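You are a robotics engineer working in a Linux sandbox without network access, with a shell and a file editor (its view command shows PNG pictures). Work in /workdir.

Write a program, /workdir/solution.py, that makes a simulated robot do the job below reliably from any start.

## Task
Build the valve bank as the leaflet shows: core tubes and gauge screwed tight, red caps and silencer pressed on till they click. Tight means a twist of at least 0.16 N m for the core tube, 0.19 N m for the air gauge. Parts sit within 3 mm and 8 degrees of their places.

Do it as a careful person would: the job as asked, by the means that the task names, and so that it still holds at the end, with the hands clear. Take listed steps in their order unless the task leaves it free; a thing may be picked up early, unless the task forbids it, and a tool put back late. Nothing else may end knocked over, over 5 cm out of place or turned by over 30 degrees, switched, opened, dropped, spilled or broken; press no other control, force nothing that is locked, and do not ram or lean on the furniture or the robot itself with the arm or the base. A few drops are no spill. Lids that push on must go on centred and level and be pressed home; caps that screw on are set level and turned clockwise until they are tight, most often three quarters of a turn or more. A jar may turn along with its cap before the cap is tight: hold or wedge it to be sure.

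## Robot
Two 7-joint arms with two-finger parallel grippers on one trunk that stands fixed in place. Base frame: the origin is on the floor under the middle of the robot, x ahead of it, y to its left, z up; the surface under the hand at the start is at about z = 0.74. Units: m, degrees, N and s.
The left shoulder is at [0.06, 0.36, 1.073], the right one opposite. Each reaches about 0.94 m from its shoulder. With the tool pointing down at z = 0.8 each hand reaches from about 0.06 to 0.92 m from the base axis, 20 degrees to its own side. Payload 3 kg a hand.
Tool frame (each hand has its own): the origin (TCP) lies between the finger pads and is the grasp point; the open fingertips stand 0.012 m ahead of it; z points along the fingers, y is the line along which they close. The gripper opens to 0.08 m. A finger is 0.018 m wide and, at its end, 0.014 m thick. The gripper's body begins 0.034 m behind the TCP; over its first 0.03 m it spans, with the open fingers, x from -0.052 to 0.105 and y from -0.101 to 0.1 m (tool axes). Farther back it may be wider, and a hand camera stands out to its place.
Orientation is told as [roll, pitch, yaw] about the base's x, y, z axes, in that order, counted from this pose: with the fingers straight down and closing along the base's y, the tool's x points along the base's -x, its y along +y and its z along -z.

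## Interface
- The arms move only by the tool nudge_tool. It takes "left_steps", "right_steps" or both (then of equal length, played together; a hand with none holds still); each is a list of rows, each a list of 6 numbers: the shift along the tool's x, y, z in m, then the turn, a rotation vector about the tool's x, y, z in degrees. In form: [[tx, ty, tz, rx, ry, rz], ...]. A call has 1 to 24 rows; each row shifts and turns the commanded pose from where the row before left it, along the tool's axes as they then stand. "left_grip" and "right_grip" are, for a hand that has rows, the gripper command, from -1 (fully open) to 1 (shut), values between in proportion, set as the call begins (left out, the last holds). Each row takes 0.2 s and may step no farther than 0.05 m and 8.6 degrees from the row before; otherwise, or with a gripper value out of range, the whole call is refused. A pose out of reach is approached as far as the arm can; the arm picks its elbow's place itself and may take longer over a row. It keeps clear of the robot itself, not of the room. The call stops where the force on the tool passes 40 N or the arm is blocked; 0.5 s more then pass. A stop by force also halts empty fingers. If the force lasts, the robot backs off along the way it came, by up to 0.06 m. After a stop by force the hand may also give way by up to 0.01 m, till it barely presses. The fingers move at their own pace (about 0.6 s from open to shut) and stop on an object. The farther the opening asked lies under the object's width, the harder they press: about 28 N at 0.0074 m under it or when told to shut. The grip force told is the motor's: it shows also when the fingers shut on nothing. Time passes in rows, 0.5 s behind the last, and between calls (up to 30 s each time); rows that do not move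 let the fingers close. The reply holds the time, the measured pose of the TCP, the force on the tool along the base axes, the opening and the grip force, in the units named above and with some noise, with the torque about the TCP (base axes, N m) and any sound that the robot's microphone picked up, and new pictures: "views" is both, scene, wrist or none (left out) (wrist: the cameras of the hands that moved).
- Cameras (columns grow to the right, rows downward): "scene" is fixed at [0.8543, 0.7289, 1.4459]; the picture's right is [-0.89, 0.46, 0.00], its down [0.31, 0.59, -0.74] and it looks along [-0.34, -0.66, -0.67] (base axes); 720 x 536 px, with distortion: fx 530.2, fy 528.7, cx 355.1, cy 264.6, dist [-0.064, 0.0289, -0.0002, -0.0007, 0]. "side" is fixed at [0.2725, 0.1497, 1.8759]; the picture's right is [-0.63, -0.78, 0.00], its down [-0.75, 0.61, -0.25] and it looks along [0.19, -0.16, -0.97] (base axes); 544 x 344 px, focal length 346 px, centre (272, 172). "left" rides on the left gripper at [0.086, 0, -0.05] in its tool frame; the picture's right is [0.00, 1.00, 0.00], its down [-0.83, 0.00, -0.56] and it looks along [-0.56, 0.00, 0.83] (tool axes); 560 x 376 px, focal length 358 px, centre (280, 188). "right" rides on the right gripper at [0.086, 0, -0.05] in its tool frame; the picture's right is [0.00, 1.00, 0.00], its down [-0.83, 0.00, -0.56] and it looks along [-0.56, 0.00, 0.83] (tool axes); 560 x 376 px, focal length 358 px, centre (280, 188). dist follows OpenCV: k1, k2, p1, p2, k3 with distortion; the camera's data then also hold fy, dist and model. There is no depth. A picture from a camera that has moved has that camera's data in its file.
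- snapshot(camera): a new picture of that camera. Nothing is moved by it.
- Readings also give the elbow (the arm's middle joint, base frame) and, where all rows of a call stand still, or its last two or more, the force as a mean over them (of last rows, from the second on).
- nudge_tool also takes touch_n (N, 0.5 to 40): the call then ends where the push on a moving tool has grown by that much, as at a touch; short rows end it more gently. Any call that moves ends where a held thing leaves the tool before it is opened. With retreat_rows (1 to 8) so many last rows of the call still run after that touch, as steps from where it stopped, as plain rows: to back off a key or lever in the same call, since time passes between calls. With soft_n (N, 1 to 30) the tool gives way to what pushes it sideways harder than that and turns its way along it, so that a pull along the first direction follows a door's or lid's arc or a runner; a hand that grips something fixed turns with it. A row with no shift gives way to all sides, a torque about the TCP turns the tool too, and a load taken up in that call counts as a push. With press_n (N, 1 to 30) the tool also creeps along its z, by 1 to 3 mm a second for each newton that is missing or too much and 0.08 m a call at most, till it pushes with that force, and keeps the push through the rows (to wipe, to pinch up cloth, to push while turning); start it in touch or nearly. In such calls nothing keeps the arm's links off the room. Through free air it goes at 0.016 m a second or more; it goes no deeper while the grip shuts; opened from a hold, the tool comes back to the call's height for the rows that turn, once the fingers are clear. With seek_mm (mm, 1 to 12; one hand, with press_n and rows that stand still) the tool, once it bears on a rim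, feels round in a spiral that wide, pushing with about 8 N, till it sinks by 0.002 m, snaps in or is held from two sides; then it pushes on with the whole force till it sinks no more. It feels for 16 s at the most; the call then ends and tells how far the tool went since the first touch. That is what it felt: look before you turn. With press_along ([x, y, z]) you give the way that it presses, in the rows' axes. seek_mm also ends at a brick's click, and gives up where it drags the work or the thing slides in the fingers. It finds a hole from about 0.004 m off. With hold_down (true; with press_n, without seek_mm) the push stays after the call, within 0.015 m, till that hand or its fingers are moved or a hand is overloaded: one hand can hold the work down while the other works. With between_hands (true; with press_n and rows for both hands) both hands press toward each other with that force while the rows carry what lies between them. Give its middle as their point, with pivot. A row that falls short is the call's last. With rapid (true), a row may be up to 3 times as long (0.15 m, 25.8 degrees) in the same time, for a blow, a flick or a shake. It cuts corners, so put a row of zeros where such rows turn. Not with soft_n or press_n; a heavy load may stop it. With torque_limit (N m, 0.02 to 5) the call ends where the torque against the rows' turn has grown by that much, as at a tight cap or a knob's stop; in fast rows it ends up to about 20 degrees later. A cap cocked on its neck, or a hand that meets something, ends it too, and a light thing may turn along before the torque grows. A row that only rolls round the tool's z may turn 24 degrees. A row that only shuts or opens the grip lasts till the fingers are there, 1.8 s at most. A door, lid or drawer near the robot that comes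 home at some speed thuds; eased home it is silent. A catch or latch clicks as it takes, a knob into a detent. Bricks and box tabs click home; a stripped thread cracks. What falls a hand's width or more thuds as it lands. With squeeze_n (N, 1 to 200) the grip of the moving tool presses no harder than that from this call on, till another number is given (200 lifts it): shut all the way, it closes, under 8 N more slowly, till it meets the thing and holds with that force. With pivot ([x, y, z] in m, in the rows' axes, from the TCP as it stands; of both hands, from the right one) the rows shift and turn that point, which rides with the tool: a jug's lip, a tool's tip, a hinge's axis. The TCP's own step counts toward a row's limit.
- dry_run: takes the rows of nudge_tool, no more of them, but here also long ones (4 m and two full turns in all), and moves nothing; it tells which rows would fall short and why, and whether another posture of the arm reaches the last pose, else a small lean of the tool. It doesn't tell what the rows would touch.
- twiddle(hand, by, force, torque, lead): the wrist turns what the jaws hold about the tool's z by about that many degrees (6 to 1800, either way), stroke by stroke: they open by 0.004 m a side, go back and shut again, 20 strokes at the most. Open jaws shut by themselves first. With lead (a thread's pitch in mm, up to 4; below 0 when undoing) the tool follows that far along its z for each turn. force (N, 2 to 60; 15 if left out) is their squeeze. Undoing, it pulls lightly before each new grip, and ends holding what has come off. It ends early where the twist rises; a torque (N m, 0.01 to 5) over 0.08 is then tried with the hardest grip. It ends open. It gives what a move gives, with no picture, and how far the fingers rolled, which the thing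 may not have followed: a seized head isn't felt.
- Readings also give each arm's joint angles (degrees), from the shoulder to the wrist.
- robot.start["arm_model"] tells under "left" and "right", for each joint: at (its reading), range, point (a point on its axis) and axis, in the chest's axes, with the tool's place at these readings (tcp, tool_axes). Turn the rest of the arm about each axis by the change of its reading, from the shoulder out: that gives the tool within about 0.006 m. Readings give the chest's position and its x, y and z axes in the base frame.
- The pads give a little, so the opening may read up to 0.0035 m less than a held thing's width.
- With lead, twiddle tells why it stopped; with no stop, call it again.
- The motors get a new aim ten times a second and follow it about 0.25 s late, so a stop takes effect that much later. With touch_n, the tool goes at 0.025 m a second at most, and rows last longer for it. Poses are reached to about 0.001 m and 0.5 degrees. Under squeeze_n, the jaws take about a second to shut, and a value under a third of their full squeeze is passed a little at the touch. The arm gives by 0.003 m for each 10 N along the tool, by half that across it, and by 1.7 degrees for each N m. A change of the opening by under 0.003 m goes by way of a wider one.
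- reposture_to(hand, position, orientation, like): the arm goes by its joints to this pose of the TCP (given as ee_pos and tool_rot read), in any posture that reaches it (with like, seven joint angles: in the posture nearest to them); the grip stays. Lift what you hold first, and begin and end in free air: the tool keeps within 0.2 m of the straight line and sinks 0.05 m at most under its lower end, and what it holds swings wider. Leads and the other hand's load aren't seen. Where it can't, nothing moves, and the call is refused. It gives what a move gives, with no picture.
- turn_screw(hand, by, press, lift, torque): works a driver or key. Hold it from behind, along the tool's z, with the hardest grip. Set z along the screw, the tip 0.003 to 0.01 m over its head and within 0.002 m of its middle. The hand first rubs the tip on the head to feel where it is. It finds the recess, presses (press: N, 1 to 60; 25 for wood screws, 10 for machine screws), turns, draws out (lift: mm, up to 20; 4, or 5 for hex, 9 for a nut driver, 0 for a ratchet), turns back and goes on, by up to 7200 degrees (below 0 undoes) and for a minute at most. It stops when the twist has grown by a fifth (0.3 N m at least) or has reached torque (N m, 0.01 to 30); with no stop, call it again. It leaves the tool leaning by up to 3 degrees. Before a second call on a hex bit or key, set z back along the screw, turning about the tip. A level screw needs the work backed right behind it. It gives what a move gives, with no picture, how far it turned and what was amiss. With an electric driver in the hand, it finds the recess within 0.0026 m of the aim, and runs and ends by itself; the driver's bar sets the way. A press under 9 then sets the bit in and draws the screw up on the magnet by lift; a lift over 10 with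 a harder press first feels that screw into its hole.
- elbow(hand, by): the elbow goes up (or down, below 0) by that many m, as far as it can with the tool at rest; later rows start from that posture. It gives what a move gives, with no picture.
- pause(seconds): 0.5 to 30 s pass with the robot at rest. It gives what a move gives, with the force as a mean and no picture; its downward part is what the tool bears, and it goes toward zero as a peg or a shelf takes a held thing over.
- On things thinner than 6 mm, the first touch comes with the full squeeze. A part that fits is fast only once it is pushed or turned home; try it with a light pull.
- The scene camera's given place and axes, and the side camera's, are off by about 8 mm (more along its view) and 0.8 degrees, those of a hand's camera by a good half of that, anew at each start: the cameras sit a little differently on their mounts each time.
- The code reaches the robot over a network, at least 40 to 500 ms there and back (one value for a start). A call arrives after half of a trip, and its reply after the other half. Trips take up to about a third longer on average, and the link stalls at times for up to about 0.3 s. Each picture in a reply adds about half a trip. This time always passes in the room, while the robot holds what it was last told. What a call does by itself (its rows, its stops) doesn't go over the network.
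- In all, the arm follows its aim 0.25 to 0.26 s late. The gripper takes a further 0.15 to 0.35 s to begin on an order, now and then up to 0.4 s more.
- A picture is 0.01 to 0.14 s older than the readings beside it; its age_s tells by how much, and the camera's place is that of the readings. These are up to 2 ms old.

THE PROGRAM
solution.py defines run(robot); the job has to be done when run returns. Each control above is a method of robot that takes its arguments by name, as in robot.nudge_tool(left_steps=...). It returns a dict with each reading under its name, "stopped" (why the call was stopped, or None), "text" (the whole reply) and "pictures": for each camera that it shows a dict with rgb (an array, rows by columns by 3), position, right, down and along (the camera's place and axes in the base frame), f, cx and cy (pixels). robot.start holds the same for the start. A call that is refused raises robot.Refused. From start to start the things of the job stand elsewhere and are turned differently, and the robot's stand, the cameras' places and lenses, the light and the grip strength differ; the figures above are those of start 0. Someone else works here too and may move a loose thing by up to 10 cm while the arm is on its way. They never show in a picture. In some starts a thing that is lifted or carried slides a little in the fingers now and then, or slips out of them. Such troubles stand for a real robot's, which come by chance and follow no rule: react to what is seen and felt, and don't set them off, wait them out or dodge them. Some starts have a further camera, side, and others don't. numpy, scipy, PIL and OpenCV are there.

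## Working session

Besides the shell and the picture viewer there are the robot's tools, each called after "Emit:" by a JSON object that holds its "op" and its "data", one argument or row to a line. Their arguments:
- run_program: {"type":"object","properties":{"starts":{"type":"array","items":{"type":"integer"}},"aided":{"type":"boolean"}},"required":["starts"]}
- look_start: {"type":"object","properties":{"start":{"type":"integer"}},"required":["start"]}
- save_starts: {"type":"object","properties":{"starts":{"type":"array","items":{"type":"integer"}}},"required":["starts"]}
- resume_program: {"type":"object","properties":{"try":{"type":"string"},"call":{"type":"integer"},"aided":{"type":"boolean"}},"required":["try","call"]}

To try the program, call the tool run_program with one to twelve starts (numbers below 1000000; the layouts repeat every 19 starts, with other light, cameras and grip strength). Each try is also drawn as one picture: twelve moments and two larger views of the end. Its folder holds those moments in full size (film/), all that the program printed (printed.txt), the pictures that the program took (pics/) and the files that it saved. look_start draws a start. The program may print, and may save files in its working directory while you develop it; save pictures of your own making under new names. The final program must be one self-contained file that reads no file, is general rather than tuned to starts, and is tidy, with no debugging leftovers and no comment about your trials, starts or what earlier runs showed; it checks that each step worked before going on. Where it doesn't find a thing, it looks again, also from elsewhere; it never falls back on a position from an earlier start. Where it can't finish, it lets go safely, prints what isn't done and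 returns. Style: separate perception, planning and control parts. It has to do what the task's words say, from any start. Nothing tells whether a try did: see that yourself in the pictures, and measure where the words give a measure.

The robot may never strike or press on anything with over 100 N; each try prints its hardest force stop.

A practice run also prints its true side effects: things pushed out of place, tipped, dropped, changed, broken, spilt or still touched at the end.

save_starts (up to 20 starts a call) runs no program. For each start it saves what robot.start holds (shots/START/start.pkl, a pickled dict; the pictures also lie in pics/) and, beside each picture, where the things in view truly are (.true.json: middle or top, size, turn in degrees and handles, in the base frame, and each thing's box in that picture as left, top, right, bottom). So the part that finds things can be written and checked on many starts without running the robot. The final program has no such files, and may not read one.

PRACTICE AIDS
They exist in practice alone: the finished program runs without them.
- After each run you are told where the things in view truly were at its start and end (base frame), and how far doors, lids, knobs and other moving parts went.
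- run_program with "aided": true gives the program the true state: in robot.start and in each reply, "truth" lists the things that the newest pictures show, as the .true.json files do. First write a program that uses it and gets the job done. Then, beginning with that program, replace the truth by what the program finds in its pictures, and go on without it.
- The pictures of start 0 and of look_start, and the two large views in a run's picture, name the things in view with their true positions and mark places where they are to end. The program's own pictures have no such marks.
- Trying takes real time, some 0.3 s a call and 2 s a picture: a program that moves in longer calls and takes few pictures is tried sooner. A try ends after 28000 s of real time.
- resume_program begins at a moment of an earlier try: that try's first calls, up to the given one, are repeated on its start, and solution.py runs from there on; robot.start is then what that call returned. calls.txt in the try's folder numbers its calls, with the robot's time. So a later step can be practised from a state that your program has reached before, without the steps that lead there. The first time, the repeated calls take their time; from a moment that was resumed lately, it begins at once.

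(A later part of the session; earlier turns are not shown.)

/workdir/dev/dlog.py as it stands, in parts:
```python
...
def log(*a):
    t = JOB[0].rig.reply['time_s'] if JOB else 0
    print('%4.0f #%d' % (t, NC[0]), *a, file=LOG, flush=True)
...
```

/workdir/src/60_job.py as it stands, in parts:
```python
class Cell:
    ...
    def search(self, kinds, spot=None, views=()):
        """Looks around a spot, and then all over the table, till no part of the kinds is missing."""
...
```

Emit:
{"op": "run_program", "data": {
  "starts": [134,135,136,137,138,139],
  "aided": true
}}

```text
start 134: the program ran to its end; ended at 3065 s after 1655 calls; force stops 2, the hardest at 40 N; side effects: none; picture: runs/016_start134/film.png
truly, at the start (base frame, m): valve plunger middle [0.671, 0.334, 0.759], turned 9.0 degrees; valve coil middle [0.455, -0.101, 0.757], turned 166.0 degrees; valve plunger middle [0.723, -0.01, 0.759], turned 16.0 degrees; valve coil middle [0.759, 0.131, 0.757], turned -180.0 degrees; valve plunger middle [0.571, -0.509, 0.759], turned 166.0 degrees; valve coil middle [0.679, -0.14, 0.757], turned 177.0 degrees; valve plunger middle [0.435, -0.246, 0.759], turned -5.0 degrees; valve coil middle [0.42, -0.549, 0.757], turned 35.0 degrees; core tube middle [0.403, 0.099, 0.767], turned 81.0 degrees; coil cap middle [0.733, 0.342, 0.747], turned -160.0 degrees; core tube middle [0.387, 0.284, 0.767], turned 83.0 degrees; coil cap middle [0.762, -0.057, 0.747], turned -117.0 degrees; core tube middle [0.752, -0.364, 0.767], turned -64.0 degrees; coil cap middle [0.52, -0.59, 0.747], turned -91.0 degrees; core tube middle [0.438, -0.307, 0.767], turned 62.0 degrees; coil cap middle [0.643, -0.499, 0.747], turned -27.0 degrees
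truly, at the end (base frame, m): valve coil middle [0.591, -0.09, 0.805], turned -90.0 degrees; valve coil middle [0.59, -0.029, 0.805], turned -90.0 degrees; valve coil middle [0.59, -0.15, 0.805], turned -90.0 degrees; valve coil middle [0.59, -0.209, 0.805], turned -90.0 degrees; coil cap middle [0.568, -0.03, 0.83], turned 154.0 degrees; coil cap middle [0.568, -0.09, 0.83], turned -17.0 degrees; core tube middle [0.568, -0.21, 0.803], turned -169.0 degrees; coil cap middle [0.568, -0.21, 0.83], turned -21.0 degrees; coil cap middle [0.568, -0.15, 0.83], turned 30.0 degrees; air gauge middle [0.568, -0.27, 0.788], turned -22.0 degrees; exhaust silencer middle [0.568, 0.03, 0.786], turned 15.0 degrees; plunger block middle [0.533, -0.44, 0.751], turned -90.0 degrees
Trying again: dropped on purpose.
Trying again: dropped on purpose.
Trying again: dropped on purpose.
Trying again: the plunger is not where it was thought to be.
Trying again: dropped on purpose.
Trying again: the plunger is not where it was thought to be.
Trying again: the right arm was held up: stopped in row 7 (right hand): the held thing left the tool; the commanded pose is now the measured one.
Trying again: dropped on purpose.
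Trying again: dropped on purpose.
Trying again: dropped on purpose.
Trying again: dropped on purpose.
Trying again: the fingers have no room at the core tube.
Trying again: the core tube is not where it was thought to be.
Trying again: dropped on purpose.
Trying again: the air gauge is not where it was thought to be.
Trying again: the left arm was held up: the pose is out of reach.
Trying again: the right arm was held up: stopped in row 3 (right hand): the force on the tool passed its limit at 40 N (the readings are from after the stop); the commanded pose is now the measured one.
Trying again: the right arm was held up: stopped in row 4 (right hand): the held thing left the tool; the commanded pose is now the measured one.
Trying again: the right arm was held up: stopped in row 2 (right hand): the force on the tool passed its limit at 40 N (the readings are from after the stop); the commanded pose is now the measured one.
Trying again: the air gauge is not on its seat.
Trying again: dropped on purpose.
Trying again: dropped on purpose.
Trying again: dropped on purpose.
Trying again: dropped on purpose.
Trying again: dropped on purpose.
Trying again: dropped on purpose.
Trying again: dropped on purpose.
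Trying again: dropped on purpose.
Trying again: dropped on purpose.
The valve bank is built.

start 135: the program ran to its end; ended at 3469 s after 1720 calls; force stops 0; side effects: none; picture: runs/016_start135/film.png
truly, at the start (base frame, m): valve plunger middle [0.461, -0.034, 0.759], turned -4.0 degrees; valve coil middle [0.432, 0.296, 0.757], turned 154.0 degrees; valve plunger middle [0.5, -0.034, 0.759], turned -109.0 degrees; valve coil middle [0.694, 0.281, 0.757], turned -66.0 degrees; valve plunger middle [0.597, -0.199, 0.767], turned 158.0 degrees; valve coil middle [0.705, -0.056, 0.757], turned -167.0 degrees; valve plunger middle [0.474, 0.003, 0.759], turned 135.0 degrees; valve coil middle [0.572, -0.505, 0.757], turned 29.0 degrees; core tube middle [0.698, 0.488, 0.767], turned 169.0 degrees; coil cap middle [0.383, 0.05, 0.747], turned 67.0 degrees; core tube middle [0.666, 0.382, 0.767], turned -166.0 degrees; coil cap middle [0.7, 0.087, 0.747], turned -105.0 degrees; core tube middle [0.352, -0.364, 0.767], turned -150.0 degrees; coil cap middle [0.734, -0.296, 0.747], turned -84.0 degrees; core tube middle [0.757, -0.405, 0.767], turned 128.0 degrees; coil cap middle [0.678, -0.162, 0.747], turned -27.0 degrees
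truly, at the end (base frame, m): valve coil middle [0.59, 0.071, 0.805], turned -90.0 degrees; valve coil middle [0.59, 0.01, 0.805], turned -90.0 degrees; valve coil middle [0.59, -0.05, 0.805], turned -90.0 degrees; valve coil middle [0.59, -0.11, 0.805], turned -90.0 degrees; core tube middle [0.568, 0.07, 0.803], turned -72.0 degrees; coil cap middle [0.568, 0.01, 0.83], turned 64.0 degrees; core tube middle [0.568, 0.01, 0.803], turned -43.0 degrees; coil cap middle [0.564, 0.042, 0.788], turned -172.0 degrees; core tube middle [0.568, -0.11, 0.803], turned 79.0 degrees; coil cap middle [0.568, -0.11, 0.83], turned -44.0 degrees; core tube middle [0.568, -0.05, 0.803], turned -31.0 degrees; coil cap middle [0.568, -0.05, 0.83], turned -4.0 degrees; air gauge middle [0.568, -0.17, 0.788], turned -151.0 degrees; exhaust silencer middle [0.568, 0.13, 0.786], turned -38.0 degrees; plunger block middle [0.531, -0.345, 0.751], turned -90.0 degrees; plunger block middle [0.533, 0.3, 0.751], turned -90.0 degrees
Trying again: dropped on purpose.
Trying again: dropped on purpose.
Trying again: dropped on purpose.
Trying again: the plunger is not where it was thought to be.
Trying again: the plunger is not where it was thought to be.
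Trying again: the plunger is not where it was thought to be.
Trying again: the plunger is not where it was thought to be.
Trying again: the plunger is not where it was thought to be.
Trying again: dropped on purpose.
Trying again: the plunger is not where it was thought to be.
Trying again: dropped on purpose.
Trying again: dropped on purpose.
Trying again: dropped on purpose.
Trying again: dropped on purpose.
Trying again: dropped on purpose.
Trying again: dropped on purpose.
Trying again: dropped on purpose.
Trying again: dropped on purpose.
Trying again: dropped on purpose.
Trying again: dropped on purpose.
Trying again: dropped on purpose.
Trying again: dropped on purpose.
Trying again: dropped on purpose.
Trying again: the cap does not go into its seat.
Trying again: the cap is not seen on its seat.
Trying again: dropped on purpose.
The valve bank is built.

start 136: the program ran to its end; ended at 3486 s after 1580 calls; force stops 1, the hardest at 40 N; side effects: none; picture: runs/016_start136/film.png
truly, at the start (base frame, m): valve plunger middle [0.473, 0.219, 0.759], turned 99.0 degrees; valve coil middle [0.616, 0.339, 0.757], turned -119.0 degrees; valve plunger middle [0.481, 0.278, 0.759], turned -17.0 degrees; valve coil middle [0.397, 0.38, 0.757], turned -131.0 degrees; valve plunger middle [0.48, 0.024, 0.759], turned -59.0 degrees; valve coil middle [0.405, -0.086, 0.757], turned 105.0 degrees; valve plunger middle [0.46, -0.426, 0.759], turned -143.0 degrees; valve coil middle [0.615, -0.389, 0.757], turned 84.0 degrees; core tube middle [0.72, 0.2, 0.767], turned -69.0 degrees; coil cap middle [0.826, 0.383, 0.747], turned 117.0 degrees; core tube middle [0.669, 0.502, 0.767], turned -74.0 degrees; coil cap middle [0.718,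 0.303, 0.747], turned 95.0 degrees; core tube middle [0.699, 0.024, 0.767], turned -41.0 degrees; coil cap middle [0.694, -0.345, 0.747], turned -54.0 degrees; core tube middle [0.702, -0.13, 0.767], turned 105.0 degrees; coil cap middle [0.809, -0.288, 0.747], turned -9.0 degrees
truly, at the end (base frame, m): valve coil middle [0.59, 0.07, 0.805], turned -90.0 degrees; valve coil middle [0.59, 0.01, 0.805], turned -90.0 degrees; valve coil middle [0.59, -0.05, 0.805], turned -90.0 degrees; coil cap middle [0.568, 0.07, 0.83], turned 57.0 degrees; coil cap middle [0.718, 0.303, 0.747], turned 95.0 degrees; coil cap middle [0.568, -0.05, 0.83], turned -14.0 degrees; core tube middle [0.679, -0.075, 0.752], turned -137.0 degrees; coil cap middle [0.568, 0.01, 0.83], turned 34.0 degrees; air gauge middle [0.568, -0.17, 0.788], turned -173.0 degrees; exhaust silencer middle [0.568, 0.13, 0.786], turned 29.0 degrees; plunger block middle [0.533, -0.34, 0.751], turned -90.0 degrees; plunger block middle [0.541, 0.3, 0.751], turned -84.0 degrees
Trying again: dropped on purpose.
Trying again: dropped on purpose.
Trying again: dropped on purpose.
Trying again: the plunger is not where it was thought to be.
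Trying again: the plunger is not where it was thought to be.
Trying again: the fingers have no room at the plunger.
Trying again: the fingers met something on their way to the plunger.
Trying again: the plunger is not where it was thought to be.
Trying again: dropped on purpose.
Trying again: dropped on purpose.
Trying again: dropped on purpose.
Trying again: dropped on purpose.
Trying again: dropped on purpose.
Trying again: dropped on purpose.
Trying again: dropped on purpose.
Trying again: dropped on purpose.
Trying again: dropped on purpose.
Trying again: dropped on purpose.
Trying again: dropped on purpose.
Trying again: dropped on purpose.
The valve bank is built.

start 137: the program ran to its end; ended at 2385 s after 1316 calls; force stops 0; side effects: none; picture: runs/016_start137/film.png
truly, at the start (base frame, m): valve plunger middle [0.675, 0.411, 0.759], turned -25.0 degrees; valve coil middle [0.71, 0.158, 0.757], turned -29.0 degrees; valve plunger middle [0.609, 0.308, 0.759], turned 87.0 degrees; valve coil middle [0.746, 0.311, 0.757], turned 16.0 degrees; valve plunger middle [0.441, -0.116, 0.759], turned -28.0 degrees; valve coil middle [0.477, 0.096, 0.757], turned -148.0 degrees; valve plunger middle [0.436, -0.249, 0.759], turned 95.0 degrees; valve coil middle [0.465, -0.024, 0.757], turned 138.0 degrees; core tube middle [0.395, 0.375, 0.767], turned 129.0 degrees; coil cap middle [0.791, 0.437, 0.747], turned -16.0 degrees; core tube middle [0.58, 0.584, 0.767], turned -91.0 degrees; coil cap middle [0.685, 0.453, 0.747], turned -49.0 degrees; core tube middle [0.758, 0.079, 0.767], turned -86.0 degrees; coil cap middle [0.541, -0.395, 0.747], turned -13.0 degrees; core tube middle [0.728, 0.02, 0.767], turned -21.0 degrees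; coil cap middle [0.788, -0.187, 0.747], turned -11.0 degrees
truly, at the end (base frame, m): valve coil middle [0.691, 0.159, 0.755], turned 61.0 degrees; valve coil middle [0.59, 0.11, 0.805], turned -90.0 degrees; valve coil middle [0.59, 0.05, 0.805], turned -90.0 degrees; valve coil middle [0.59, -0.01, 0.805], turned -89.0 degrees; core tube middle [0.568, 0.17, 0.803], turned -123.0 degrees; coil cap middle [0.568, 0.05, 0.83], turned -73.0 degrees; core tube middle [0.568, 0.11, 0.803], turned -10.0 degrees; coil cap middle [0.568, 0.11, 0.83], turned -100.0 degrees; core tube middle [0.568, 0.05, 0.803], turned -157.0 degrees; coil cap middle [0.554, -0.196, 0.769], turned 13.0 degrees; core tube middle [0.568, -0.01, 0.803], turned 130.0 degrees; coil cap middle [0.568, -0.01, 0.83], turned 18.0 degrees; air gauge middle [0.568, -0.07, 0.788], turned 37.0 degrees; exhaust silencer middle [0.568, 0.23, 0.786], turned 119.0 degrees; plunger block middle [0.531, 0.4, 0.751], turned -88.0 degrees
Trying again: dropped on purpose.
Trying again: dropped on purpose.
Trying again: dropped on purpose.
Trying again: dropped on purpose.
Trying again: dropped on purpose.
Trying again: dropped on purpose.
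Trying again: dropped on purpose.
Trying again: dropped on purpose.
Trying again: dropped on purpose.
Trying again: dropped on purpose.
Trying again: dropped on purpose.
Trying again: the fingers met something on their way to the coil.
Trying again: the fingers did not close on the coil.
Trying again: the coil is not where it was thought to be.
Trying again: dropped on purpose.
Trying again: dropped on purpose.
Trying again: dropped on purpose.
The valve bank is built.

start 138: the program ran to its end; ended at 3207 s after 1576 calls; force stops 0; side effects: none; picture: runs/016_start138/film.png
truly, at the start (base frame, m): valve plunger middle [0.533, 0.106, 0.767], turned -155.0 degrees; valve coil middle [0.649, 0.488, 0.757], turned -47.0 degrees; valve plunger middle [0.496, 0.198, 0.759], turned 0.0 degrees; valve coil middle [0.692, 0.098, 0.757], turned 47.0 degrees; valve plunger middle [0.44, -0.138, 0.759], turned -137.0 degrees; valve coil middle [0.516, -0.523, 0.757], turned 156.0 degrees; valve plunger middle [0.476, -0.428, 0.759], turned 111.0 degrees; valve coil middle [0.699, -0.294, 0.757], turned -56.0 degrees; core tube middle [0.742, 0.438, 0.767], turned -47.0 degrees; coil cap middle [0.6, 0.301, 0.747], turned 28.0 degrees; core tube middle [0.433, 0.271, 0.767], turned -13.0 degrees; coil cap middle [0.66, 0.205, 0.747], turned 63.0 degrees; core tube middle [0.592, -0.486, 0.767], turned 120.0 degrees; coil cap middle [0.68, -0.175, 0.747], turned -120.0 degrees; core tube middle [0.619, -0.359, 0.767], turned 125.0 degrees; coil cap middle [0.437, -0.097, 0.747], turned -79.0 degrees
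truly, at the end (base frame, m): valve coil middle [0.59, 0.07, 0.805], turned -90.0 degrees; valve coil middle [0.59, 0.01, 0.805], turned -90.0 degrees; valve coil middle [0.59, -0.11, 0.805], turned -89.0 degrees; valve plunger middle [0.494, -0.358, 0.746], turned 165.0 degrees; valve coil middle [0.524, -0.101, 0.775], turned -43.0 degrees; core tube middle [0.568, 0.07, 0.803], turned 110.0 degrees; coil cap middle [0.568, 0.07, 0.83], turned -24.0 degrees; coil cap middle [0.568, 0.01, 0.83], turned -17.0 degrees; core tube middle [0.568, -0.11, 0.803], turned -80.0 degrees; coil cap middle [0.68, -0.175, 0.747], turned -120.0 degrees; core tube middle [0.568, -0.05, 0.803], turned -40.0 degrees; coil cap middle [0.568, -0.11, 0.83], turned -29.0 degrees; air gauge middle [0.568, -0.17, 0.788], turned -41.0 degrees; exhaust silencer middle [0.568, 0.13, 0.786], turned -31.0 degrees; plunger block middle [0.533, -0.34, 0.751], turned -90.0 degrees; plunger block middle [0.533, 0.3, 0.751], turned -90.0 degrees
Trying again: dropped on purpose.
Trying again: dropped on purpose.
Trying again: dropped on purpose.
Trying again: the core tube is not where it was thought to be.
Trying again: dropped on purpose.
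Trying again: dropped on purpose.
Trying again: dropped on purpose.
Trying again: the core tube is not where it was thought to be.
Trying again: dropped on purpose.
Trying again: dropped on purpose.
Trying again: dropped on purpose.
Trying again: dropped on purpose.
Trying again: dropped on purpose.
Trying again: dropped on purpose.
Trying again: the coil is not where it was thought to be.
Trying again: dropped on purpose.
Trying again: the fingers met something on their way to the cap.
Trying again: the fingers met something on their way to the cap.
Trying again: dropped on purpose.
Trying again: the fingers met something on their way to the cap.
Trying again: dropped on purpose.
The valve bank is built.

start 139: the program ran to its end; ended at 5518 s after 2358 calls; force stops 1, the hardest at 40 N; side effects: none; picture: runs/016_start139/film.png
truly, at the start (base frame, m): valve plunger middle [0.75, 0.151, 0.759], turned 98.0 degrees; valve coil middle [0.62, 0.196, 0.757], turned 5.0 degrees; valve plunger middle [0.681, 0.011, 0.759], turned 122.0 degrees; valve coil middle [0.593, 0.378, 0.757], turned -87.0 degrees; valve plunger middle [0.667, -0.409, 0.759], turned 30.0 degrees; valve coil middle [0.453, -0.583, 0.757], turned -73.0 degrees; valve plunger middle [0.682, -0.577, 0.759], turned 162.0 degrees; valve coil middle [0.676, -0.346, 0.757], turned 68.0 degrees; core tube middle [0.703, 0.077, 0.767], turned -83.0 degrees; coil cap middle [0.853, 0.227, 0.747], turned 98.0 degrees; core tube middle [0.764, 0.198, 0.767], turned 173.0 degrees; coil cap middle [0.589, 0.292, 0.747], turned -78.0 degrees; core tube middle [0.655, -0.484, 0.767], turned -135.0 degrees; coil cap middle [0.685, -0.224, 0.747], turned -67.0 degrees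; core tube middle [0.46, -0.191, 0.767], turned -44.0 degrees; coil cap middle [0.48, -0.258, 0.747], turned -82.0 degrees
truly, at the end (base frame, m): valve coil middle [0.59, -0.04, 0.805], turned -89.0 degrees; valve coil middle [0.59, 0.02, 0.805], turned -90.0 degrees; valve plunger middle [0.617, -0.211, 0.754], turned 158.0 degrees; valve coil middle [0.59, -0.16, 0.805], turned -90.0 degrees; valve coil middle [0.591, -0.1, 0.805], turned -90.0 degrees; core tube middle [0.568, -0.16, 0.803], turned 39.0 degrees; coil cap middle [0.573, -0.138, 0.788], turned 179.0 degrees; coil cap middle [0.512, -0.177, 0.752], turned -43.0 degrees; air gauge middle [0.568, -0.22, 0.788], turned -91.0 degrees; exhaust silencer middle [0.568, 0.08, 0.786], turned -90.0 degrees; plunger block middle [0.533, -0.39, 0.751], turned -90.0 degrees; plunger block middle [0.533, 0.25, 0.751], turned -90.0 degrees
Trying again: dropped on purpose.
Trying again: dropped on purpose.
Trying again: dropped on purpose.
Trying again: dropped on purpose.
Trying again: dropped on purpose.
Trying again: dropped on purpose.
Trying again: dropped on purpose.
Trying again: dropped on purpose.
Trying again: dropped on purpose.
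Trying again: dropped on purpose.
Trying again: dropped on purpose.
Trying again: dropped on purpose.
Trying again: dropped on purpose.
Trying again: the cap does not go into its seat.
Trying again: the cap does not go into its seat.
Trying again: the cap does not go into its seat.
Trying again: the cap does not go into its seat.
Trying again: the cap does not go into its seat.
Trying again: the cap does not go into its seat.
Trying again: the cap does not go into its seat.
Trying again: the cap is not seen on its seat.
Trying again: the fingers met something on their way to the cap.
Trying again: dropped on purpose.
The valve bank is built.
```

```bash
cd /workdir; cat > dev/dl.py <<'E'
import sys,re
# one line for each drop that did not go smoothly
for run in sys.argv[1:]:
    L=open(f'/workdir/runs/{run}/log.txt').read().split('\n'); print('==',run,[l for l in L if 'END' in l or 'Error' in l])
    idx=[i for i,l in enumerate(L) if ' DROP ' in l]+[len(L)]; ok=[]
    for a,b in zip(idx,idx[1:]):
        seg=L[a:b]; m=re.search(r"DROP (.*) row.*?(\[.*\])",L[a]); land=re.sub(r" yaw [-\d.]+|['\[\]m]",'',m[2])
        tr=[l.split('TROUBLE in ')[1][:22] for l in seg[1:] if 'TROUBLE' in l]; flags=[w for w in('LOST','NO MOVE','comb','STOP','LEANT') if any(w in l for l in seg)]
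        if tr or flags: print(f'  L{a+1}',m[1],land,'|',len(tr),'tr',flags)
        else: ok.append(m[1][:4]+':'+(re.findall(r'tilt (\d+)',land) or ['?'])[0])
    print('  ok',' '.join(ok))
E
python dev/dl.py 016_start13{4,5,6,7,8,9}
```

```text
== 016_start134 ['3064 #1619 END cpu 374 MB 346 clicks 5']
  L5 plunger (100 292 6) tilt 90 | 1 tr []
  L17 plunger (-86 -64 6) tilt 90 | 1 tr []
  L30 plunger (-176 -78 6) tilt 90 | 2 tr []
  L59 plunger (-196 122 6) tilt 90 | 3 tr ['STOP']
  L97 core tube (-124 -180 27) tilt 0 | 1 tr []
  L110 core tube (-136 186 27) tilt 0 | 1 tr []
  L123 core tube (-116 293 27) tilt 0 | 1 tr []
  L136 core tube (82 -231 12) tilt 101 | 3 tr ['STOP']
  L172 air gauge (122 -439 21) tilt 90 | 8 tr ['STOP']
  L239 coil (-143 -417 17) tilt 0 | 1 tr []
  L252 coil (130 181 17) tilt 0 | 1 tr []
  L265 coil (-113 19 17) tilt 0 | 1 tr []
  L278 coil (-113 20 17) tilt 0 | 1 tr []
  L295 cap (74 -379 7) tilt 0 | 1 tr []
  L309 cap (55 -292 7) tilt 0 | 1 tr []
  L323 cap (142 407 7) tilt 0 | 1 tr []
  L337 cap (194 62 7) tilt 0 | 1 tr []
  L351 silencer (25 315 8) tilt 92 | 1 tr []
  ok 
== 016_start135 ['3469 #1682 END cpu 842 MB 331 clicks 4']
  L5 plunger (-243 294 6) tilt 90 | 1 tr ['comb']
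  L19 plunger (18 -146 55) tilt 0 | 1 tr ['comb']
  L31 plunger (6 46 46) tilt 104 | 6 tr ['comb', 'STOP', 'LEANT']
  L118 plunger (-137 -29 6) tilt 90 | 2 tr []
  L148 core tube (98 401 27) tilt 0 | 1 tr []
  L161 core tube (116 462 27) tilt 0 | 1 tr []
  L174 core tube (148 -323 27) tilt 0 | 1 tr []
  L187 core tube (-98 -241 12) tilt 101 | 1 tr []
  L204 air gauge (108 -465 19) tilt 0 | 1 tr []
  L222 coil (16 -328 17) tilt 0 | 1 tr []
  L236 coil (-105 -27 17) tilt 0 | 1 tr []
  L249 coil (32 -300 14) tilt 90 | 1 tr []
  L263 coil (16 -225 14) tilt 90 | 1 tr []
  L279 cap (56 -85 85) tilt 0 | 1 tr ['comb']
  L293 cap (207 125 7) tilt 180 | 1 tr []
  L307 cap (-126 57 7) tilt 0 | 1 tr []
  L322 cap (205 127 7) tilt 180 | 3 tr ['LOST', 'NO MOVE']
  L368 silencer (-0 150 47) tilt 0 | 1 tr ['comb']
  ok 
== 016_start136 ['3486 #1544 END cpu 859 MB 326 clicks 4']
  L5 plunger (7 -47 46) tilt 103 | 1 tr ['comb']
  L19 plunger (-74 331 6) tilt 90 | 1 tr []
  L32 plunger (-84 54 6) tilt 90 | 6 tr ['LOST', 'NO MOVE', 'STOP']
  L201 core tube (95 451 27) tilt 0 | 1 tr []
  L214 core tube (160 -113 12) tilt 101 | 1 tr []
  L227 core tube (101 156 27) tilt 0 | 1 tr []
  L241 core tube (111 -55 12) tilt 101 | 1 tr ['LOST', 'NO MOVE']
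  L255 air gauge (107 -191 19) tilt 0 | 1 tr []
  L268 coil (47 334 17) tilt 0 | 1 tr []
  L281 coil (-73 273 17) tilt 77 | 1 tr []
  L294 coil (-73 273 17) tilt 77, (-127 -62 17) tilt 0 | 1 tr []
  L306 cap (134 -322 7) tilt 0 | 1 tr []
  L321 cap (224 -248 7) tilt 0 | 1 tr []
  L335 cap (160 281 7) tilt 0 | 1 tr []
  L349 silencer (-4 154 44) tilt 92 | 1 tr []
  ok 
== 016_start137 ['2385 #1286 END cpu 334 MB 334 clicks 4']
  L11 plunger (10 270 6) tilt 90 | 1 tr []
  L23 plunger (-57 -170 6) tilt 90 | 1 tr []
  L44 plunger (-93 -144 6) tilt 90 | 1 tr []
  L64 core tube (14 242 12) tilt 101 | 1 tr []
  L77 core tube (161 -60 27) tilt 0 | 1 tr []
  L90 core tube (86 -15 27) tilt 0 | 1 tr []
  L103 core tube (35 215 27) tilt 0 | 1 tr []
  L117 air gauge (116 -415 19) tilt 0 | 1 tr []
  L132 coil (123 78 15) tilt 90 | 1 tr []
  L146 coil (127 186 17) tilt 0 | 1 tr []
  L159 coil (21 394 16) tilt 175 | 4 tr ['LOST', 'NO MOVE']
  L212 cap (-14 -276 29) tilt 0 | 1 tr []
  L226 cap (147 223 7) tilt 0 | 1 tr []
  L249 silencer (-78 39 8) tilt 92 | 1 tr []
  ok 
== 016_start138 ['3207 #1542 END cpu 1221 MB 323 clicks 4']
  L5 plunger (-74 -338 6) tilt 90 | 1 tr []
  L18 plunger (-75 -57 6) tilt 90 | 1 tr []
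  L31 plunger (-76 -58 6) tilt 90 | 2 tr ['LOST', 'NO MOVE']
  L62 core tube (29 -392 27) tilt 0 | 1 tr []
  L75 core tube (-7 -459 12) tilt 101 | 1 tr []
  L88 core tube (48 353 12) tilt 101 | 2 tr []
  L115 core tube (-151 -35 12) tilt 101 | 1 tr []
  L132 air gauge (136 -351 19) tilt 0 | 1 tr []
  L145 coil (77 473 17) tilt 0 | 1 tr []
  L158 coil (-19 -337 39) tilt 0 | 1 tr []
  L171 coil (69 -132 23) tilt 12 | 1 tr []
  L183 coil (-45 -82 35) tilt 33 | 2 tr ['LOST', 'NO MOVE', 'comb']
  L208 cap (24 255 7) tilt 0 | 3 tr []
  L239 cap (-130 -76 7) tilt 0 | 2 tr []
  L258 silencer (-13 130 44) tilt 93 | 1 tr []
  ok 
== 016_start139 ['5518 #2324 END cpu 920 MB 326 clicks 3']
  L5 plunger (49 -141 14) tilt 90 | 1 tr ['NO MOVE', 'comb']
  L31 plunger (123 -339 6) tilt 90 | 1 tr []
  L44 plunger (125 -339 6) tilt 90 | 1 tr ['LOST', 'NO MOVE']
  L75 core tube (-73 -89 27) tilt 0 | 1 tr []
  L88 core tube (137 92 12) tilt 101 | 1 tr []
  L101 core tube (27 40 64) tilt 74 | 1 tr ['NO MOVE', 'comb']
  L125 air gauge (202 -363 19) tilt 0 | 1 tr []
  L138 coil (32 214 15) tilt 90 | 1 tr []
  L152 coil (-89 -430 17) tilt 0 | 1 tr []
  L165 coil (103 232 15) tilt 90 | 1 tr []
  L185 coil (-143 -52 15) tilt 90 | 1 tr []
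  L201 cap (-56 -107 12) tilt 84 | 1 tr []
  L215 cap (-86 31 7) tilt 180 | 10 tr ['LOST', 'NO MOVE', 'STOP']
  L491 silencer (107 115 8) tilt 92 | 1 tr []
  ok 
```

```bash
cd /workdir; p(){ sed -n "$2p" runs/016_start$1/log.txt | grep -v -E "^ *[0-9]+ #[0-9]+   (push|in foot|hand v|run_down|tighten|ABORTED|TROUBLE in carry dropped)" | cut -c1-${W:-175}; echo; }; p 134 30,46; p 134 136,238
```

```text
 355 #202 DROP plunger row 9 of 34 hand m(-133 -7 124) ['m(-176 -78 6) tilt 90 yaw 4.0']
 355 #202   TROUBLE in set_down dropped on purpose
 383 #217   NEW plunger(0.3924 -0.1979 0.7458) t90 s0.84 TRUE d=(-0.4 -0.1 0.2) tilt 90 yaw 4.0
 383 #217   inspect (0.410 -0.142) v[43, 44, 45] lacks []: plunger(0.6682 0.1721 0.7458) t90 s0.82; plunger(0.3924 -0.1979 0.7458) t90 s0.84 
 393 #220 MOVE plunger(0.3924 -0.1979 0.7458) t90 s0.84 left [0.391 -0.184 0.756 y-86 p-22] o0.028 -> [0.365 -0.008 0.773 y-120 p65] TABLE c5.7 
 400 #222   aim v46 corr (-0.8 -0.4) s0.65 TRUE d=(-0.0 0.3 0.2) tilt 90 yaw 4.0
 423 #234   set plunger(0.3696 -0.0002 0.7588) t0 s0.65 TRUE d=(4.4 14.2 -12.8) tilt 90 yaw -23.0 
 436 #240 MOVE plunger(0.3696 -0.0002 0.7588) t0 s0.65 right [0.370 -0.000 0.776 y90 p0] o0.028 -> [0.568 -0.150 0.804 y60 p0] seat c0.0 
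 442 #242   aim v48 corr (0.0 0.0) plunger(0.3742 0.0138 0.7458) t90 s1.03 TRUE d=(-0.2 0.2 0.2) tilt 90 yaw -23.0
 442 #242   TROUBLE in aim the plunger is not where it was thought to be
 460 #254   inspect (0.369 -0.000) v[49, 50, 51] lacks []: plunger(0.6682 0.1721 0.7458) t90 s0.82; plunger(0.3742 0.0138 0.7458) t90 s0.87 
 481 #258 MOVE plunger(0.6682 0.1721 0.7458) t90 s0.82 left [0.679 0.168 0.753 y-20 p0] o0.028 -> [0.370 -0.091 0.753 y-90 p0] TABLE c-5.4 cpu 14
 487 #260   aim v52 corr (0.0 -0.2) s1.12 TRUE d=(-0.2 0.1 0.2) tilt 90 yaw 70.0

1346 #721 DROP core tube row 5 of 26 hand m(140 -208 110) ['m(82 -231 12) tilt 101 yaw -94.0']
1346 #721   TROUBLE in insert dropped on purpose
1366 #734   NEW core tube(0.6504 -0.3514 0.7519) t100 s0.84 TRUE d=(-0.4 0.4 0.1) tilt 101 yaw -94.0
1366 #734   inspect (0.709 -0.328) v[99, 100, 101] lacks []: core tube(0.6504 -0.3514 0.7519) t100 s0.84 
1366 #735 MOVE core tube(0.6504 -0.3514 0.7519) t100 s0.84 right [0.648 -0.352 0.758 y5 p0] o0.033 -> [0.410 0.018 0.758 y90 p0] TABLE c-5.8 
1380 #737   aim v102 corr (-0.6 0.0) s0.95 TRUE d=(0.2 0.4 0.1) tilt 101 yaw -94.0
1402 #749   set core tube(0.4093 0.0190 0.7519) t100 s0.95 TRUE d=(-4.3 0.0 0.1) tilt 101 yaw -13.0 
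1404 #751 MOVE core tube(0.4093 0.0190 0.7519) t100 s0.95 right [0.409 0.014 0.757 y90 p-25] o0.033 -> [0.407 0.024 0.773 y120 p66] TABLE c9.7 
1413 #754   aim v104 corr (0.0 0.0) core tube(0.4050 0.0182 0.7519) t100 s0.89 TRUE d=(-0.0 0.8 0.1) tilt 101 yaw -13.0
1413 #754   TROUBLE in aim the fingers have no room at the core tube
1432 #766   inspect (0.410 -0.036) v[105, 106, 107] lacks []: core tube(0.4050 0.0193 0.7519) t100 s0.79 
1432 #767 MOVE core tube(0.4050 0.0193 0.7519) t100 s0.79 right [0.405 0.017 0.758 y93 p0] o0.033 -> [0.410 0.018 0.758 y90 p0] TABLE c-0.6 
1443 #769   aim v108 corr (0.0 -0.4) s0.91 TRUE d=(-0.0 0.1 0.1) tilt 101 yaw -13.0
1460 #780   set core tube(0.4099 0.0208 0.7519) t100 s0.91 TRUE d=(2.1 0.2 0.1) tilt 101 yaw -13.0 
1462 #782 MOVE core tube(0.4099 0.0208 0.7519) t100 s0.91 right [0.410 0.020 0.759 y90 p-22] o0.033 -> [0.407 0.026 0.772 y120 p60] TABLE c14.9 
1470 #784   aim v110 corr (1.9 0.5) s0.89 TRUE d=(0.2 -0.3 0.1) tilt 101 yaw -13.0
1489 #794   set core tube(0.4104 0.0203 0.7668) t0 s0.89 TRUE d=(-4.4 7.7 0.2) tilt 0 yaw 77.0 
1490 #796 MOVE core tube(0.4104 0.0203 0.7668) t0 s0.89 right [0.410 0.020 0.775 y90 p0] o0.033 -> [0.568 -0.210 0.811 y-165 p0] seat c-1.1 
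1496 #798   aim v112 corr (0.0 0.0) core tube(0.4061 0.0272 0.7668) t0 s0.83 TRUE d=(-0.1 0.8 0.2) tilt 0 yaw 77.0
1496 #798   TROUBLE in aim the core tube is not where it was thought to be
1521 #812   inspect (0.410 0.020) v[113, 114, 115] lacks []:  
1530 #816 MOVE core tube(0.4063 0.0274 0.7668) t0 s0.92 right [0.406 0.027 0.775 y90 p0] o0.033 -> [0.568 -0.210 0.811 y-165 p0] seat c-0.7 
1535 #818   aim v116 corr (-0.2 0.0) s0.87 TRUE d=(-0.1 0.6 0.2) tilt 0 yaw 77.0
1626 #875 MOVE air gauge(0.6714 -0.5746 0.7592) t0 s1.08 right [0.671 -0.575 0.774 y30 p0] o0.057 -> [0.568 -0.270 0.803 y150 p0] seat c-5.6 
1631 #877   aim v118 corr (0.2 0.2) s0.93 TRUE d=(-0.6 -0.6 -0.2) tilt 0 yaw -179.0
1641 #884   STOP stopped in row 5 (right hand): the held thing left the tool; the commanded pose is now the measured one
1649 #887 DROP air gauge row 5 of 25 hand m(78 -378 117) ['m(122 -439 21) tilt 90 yaw 137.0']
1649 #887   TROUBLE in insert dropped on purpose
1669 #899   NEW air gauge(0.6904 -0.5582 0.7595) t90 s0.72 TRUE d=(-0.4 -0.8 1.5) tilt 90 yaw 137.0
1669 #899   inspect (0.645 -0.498) v[119, 120, 121] lacks []: air gauge(0.6904 -0.5582 0.7595) t90 s0.72 
1669 #900 MOVE air gauge(0.6904 -0.5582 0.7595) t90 s0.72 right [0.696 -0.552 0.765 y47 p0] o0.057 -> [0.410 0.029 0.765 y90 p0] TABLE c-4.0 
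1681 #902   aim v122 corr (0.6 1.3) s0.67 TRUE d=(-1.1 -2.0 1.5) tilt 90 yaw 137.0
1703 #912   set air gauge(0.4106 0.0192 0.7595) t90 s0.67 TRUE d=(-7.6 3.8 1.5) tilt 90 yaw 179.0 
1710 #916 MOVE air gauge(0.4106 0.0192 0.7595) t90 s0.67 left [0.411 0.031 0.765 y-90 p-25] o0.057 -> [0.563 -0.270 0.800 y-180 p65] seat c6.8 
1716 #918   aim v124 corr (0.0 0.0) air gauge(0.3951 0.0209 0.7595) t90 s0.88 TRUE d=(-0.1 2.1 1.5) tilt 90 yaw 179.0
1716 #918   TROUBLE in aim the air gauge is not where it was thought to be
1735 #930   inspect (0.411 0.082) v[125, 126, 127] lacks []: air gauge(0.3955 0.0228 0.7595) t90 s0.70 
1735 #931 MOVE air gauge(0.3955 0.0228 0.7595) t90 s0.70 left [0.395 0.034 0.765 y-90 p-25] o0.057 -> [0.563 -0.270 0.800 y-180 p65] seat c7.8 
1744 #933   aim v128 corr (-0.0 -1.7) s0.85 TRUE d=(-0.5 1.9 1.5) tilt 90 yaw 179.0
1789 #955   TROUBLE in run_down the left arm was held up: the pose is out of reach
1816 #970   NEW air gauge(0.5666 -0.2717 0.7952) t0 s0.51 TRUE d=(1.4 1.7 -3.2) tilt 0 yaw 89.0
1816 #970   inspect (0.567 -0.268) v[130, 131, 132] lacks []:  cpu 13
1816 #971 MOVE air gauge(0.5666 -0.2717 0.7952) t0 s0.51 right [0.567 -0.272 0.810 y50 p0] o0.057 -> [0.568 -0.270 0.803 y150 p0] seat c-5.9 
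1834 #973   aim v133 corr (0.4 -0.8) s0.77 TRUE d=(1.0 2.5 -3.2) tilt 0 yaw 89.0
1842 #978   STOP stopped in row 3 (right hand): the force on the tool passed its limit at 40 N (the readings are from after the stop); the commanded pose is now the measured o
1843 #978   TROUBLE in carry the right arm was held up: stopped in row 3 (right hand): the force on the tool passed its limit at 40 N (the readings are from after the stop); t
1844 #980   STOP stopped in row 4 (right hand): the held thing left the tool; the commanded pose is now the measured one
1845 #980   TROUBLE in carry the right arm was held up: stopped in row 4 (right hand): the held thing left the tool; the commanded pose is now the measured one
1864 #992   NEW air gauge(0.5663 -0.2714 0.7952) t0 s0.54 TRUE d=(1.7 1.4 -3.2) tilt 0 yaw 84.0
1864 #992   inspect (0.565 -0.273) v[134, 135, 136] lacks []:  cpu 14
1864 #993 MOVE air gauge(0.5663 -0.2714 0.7952) t0 s0.54 right [0.566 -0.271 0.810 y80 p0] o0.057 -> [0.568 -0.270 0.803 y150 p0] seat c-5.8 
1883 #995   aim v137 corr (0.5 -0.2) s0.82 TRUE d=(1.2 1.6 -3.2) tilt 0 yaw 84.0
1890 #1000   STOP stopped in row 4 (right hand): the held thing left the tool; the commanded pose is now the measured one
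1892 #1000   TROUBLE in carry the right arm was held up: stopped in row 4 (right hand): the held thing left the tool; the commanded pose is now the measured one
1911 #1013   NEW air gauge(0.5663 -0.2715 0.7952) t0 s0.53 TRUE d=(1.7 1.5 -3.2) tilt 0 yaw 89.0
1911 #1013   inspect (0.568 -0.271) v[138, 139, 140] lacks []:  cpu 13
1911 #1014 MOVE air gauge(0.5663 -0.2715 0.7952) t0 s0.53 right [0.566 -0.271 0.810 y20 p0] o0.057 -> [0.568 -0.270 0.803 y150 p0] seat c-5.8 
1931 #1016   aim v141 corr (-0.4 -0.2) s0.84 TRUE d=(2.1 1.7 -3.2) tilt 0 yaw 89.0
1939 #1021   STOP stopped in row 2 (right hand): the force on the tool passed its limit at 40 N (the readings are from after the stop); the commanded pose is now the measured 
1940 #1021   TROUBLE in carry the right arm was held up: stopped in row 2 (right hand): the force on the tool passed its limit at 40 N (the readings are from after the stop); 
1948 #1027   set air gauge(0.5653 -0.2710 0.7952) t0 s0.84 TRUE d=(-8.3 -2.0 -6.2) tilt 44 yaw 84.0 
1967 #1039   inspect (0.565 -0.272) v[143, 144, 145] lacks []: air gauge(0.5565 -0.2715 0.7916) t50 s0.81 
1967 #1040 MOVE air gauge(0.5565 -0.2715 0.7916) t50 s0.81 right [0.550 -0.272 0.803 y5 p0] o0.057 -> [0.571 -0.273 0.801 y-45 p51] seat c-3.1 
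1977 #1042   aim v146 corr (-0.5 0.2) s0.90 TRUE d=(-0.0 0.5 -1.6) tilt 46 yaw 85.0
2021 #1064   TROUBLE in run_down the air gauge is not on its seat
2042 #1076   NEW air gauge(0.6632 -0.2442 0.7592) t180 s0.62 TRUE d=(0.8 1.2 -0.2) tilt 180 yaw -39.0
2042 #1076   inspect (0.567 -0.269) v[148, 149, 150] lacks []: air gauge(0.6632 -0.2442 0.7592) t180 s0.62 cpu 12
2072 #1087   inspect (0.663 -0.244) v[151, 152, 153] lacks []: air gauge(0.6647 -0.2446 0.7592) t180 s0.63 cpu 7
2072 #1088 MOVE air gauge(0.6647 -0.2446 0.7592) t180 s0.63 right [0.667 -0.246 0.765 y150 p-25] o0.057 -> [0.370 0.005 0.766 y90 p56] TABLE c1.8 cpu 11
2094 #1091   aim v154 corr (0.9 0.8) s0.67 TRUE d=(-1.6 0.8 -0.2) tilt 180 yaw -39.0
2114 #1101   set air gauge(0.3694 0.0000 0.7594) t90 s0.67 TRUE d=(-1.4 4.0 1.6) tilt 90 yaw 180.0 
2116 #1103 MOVE air gauge(0.3694 0.0000 0.7594) t90 s0.67 right [0.369 -0.011 0.765 y90 p-22] o0.057 -> [0.572 -0.274 0.799 y-45 p68] seat c5.1 
2125 #1106   aim v156 corr (-1.1 5.6) s0.98 TRUE d=(-0.3 -1.6 1.6) tilt 90 yaw 180.0
2247 #1172 MOVE coil(0.4207 -0.5497 0.7562) t0 s0.87 right [0.433 -0.568 0.765 y125 p0] o0.046 -> [0.568 -0.210 0.813 y0 p0] seat c1.1 
2253 #1174   aim v158 corr (-0.4 0.2) s1.02 TRUE d=(-0.3 0.5 0.8) tilt 0 yaw 35.0
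```

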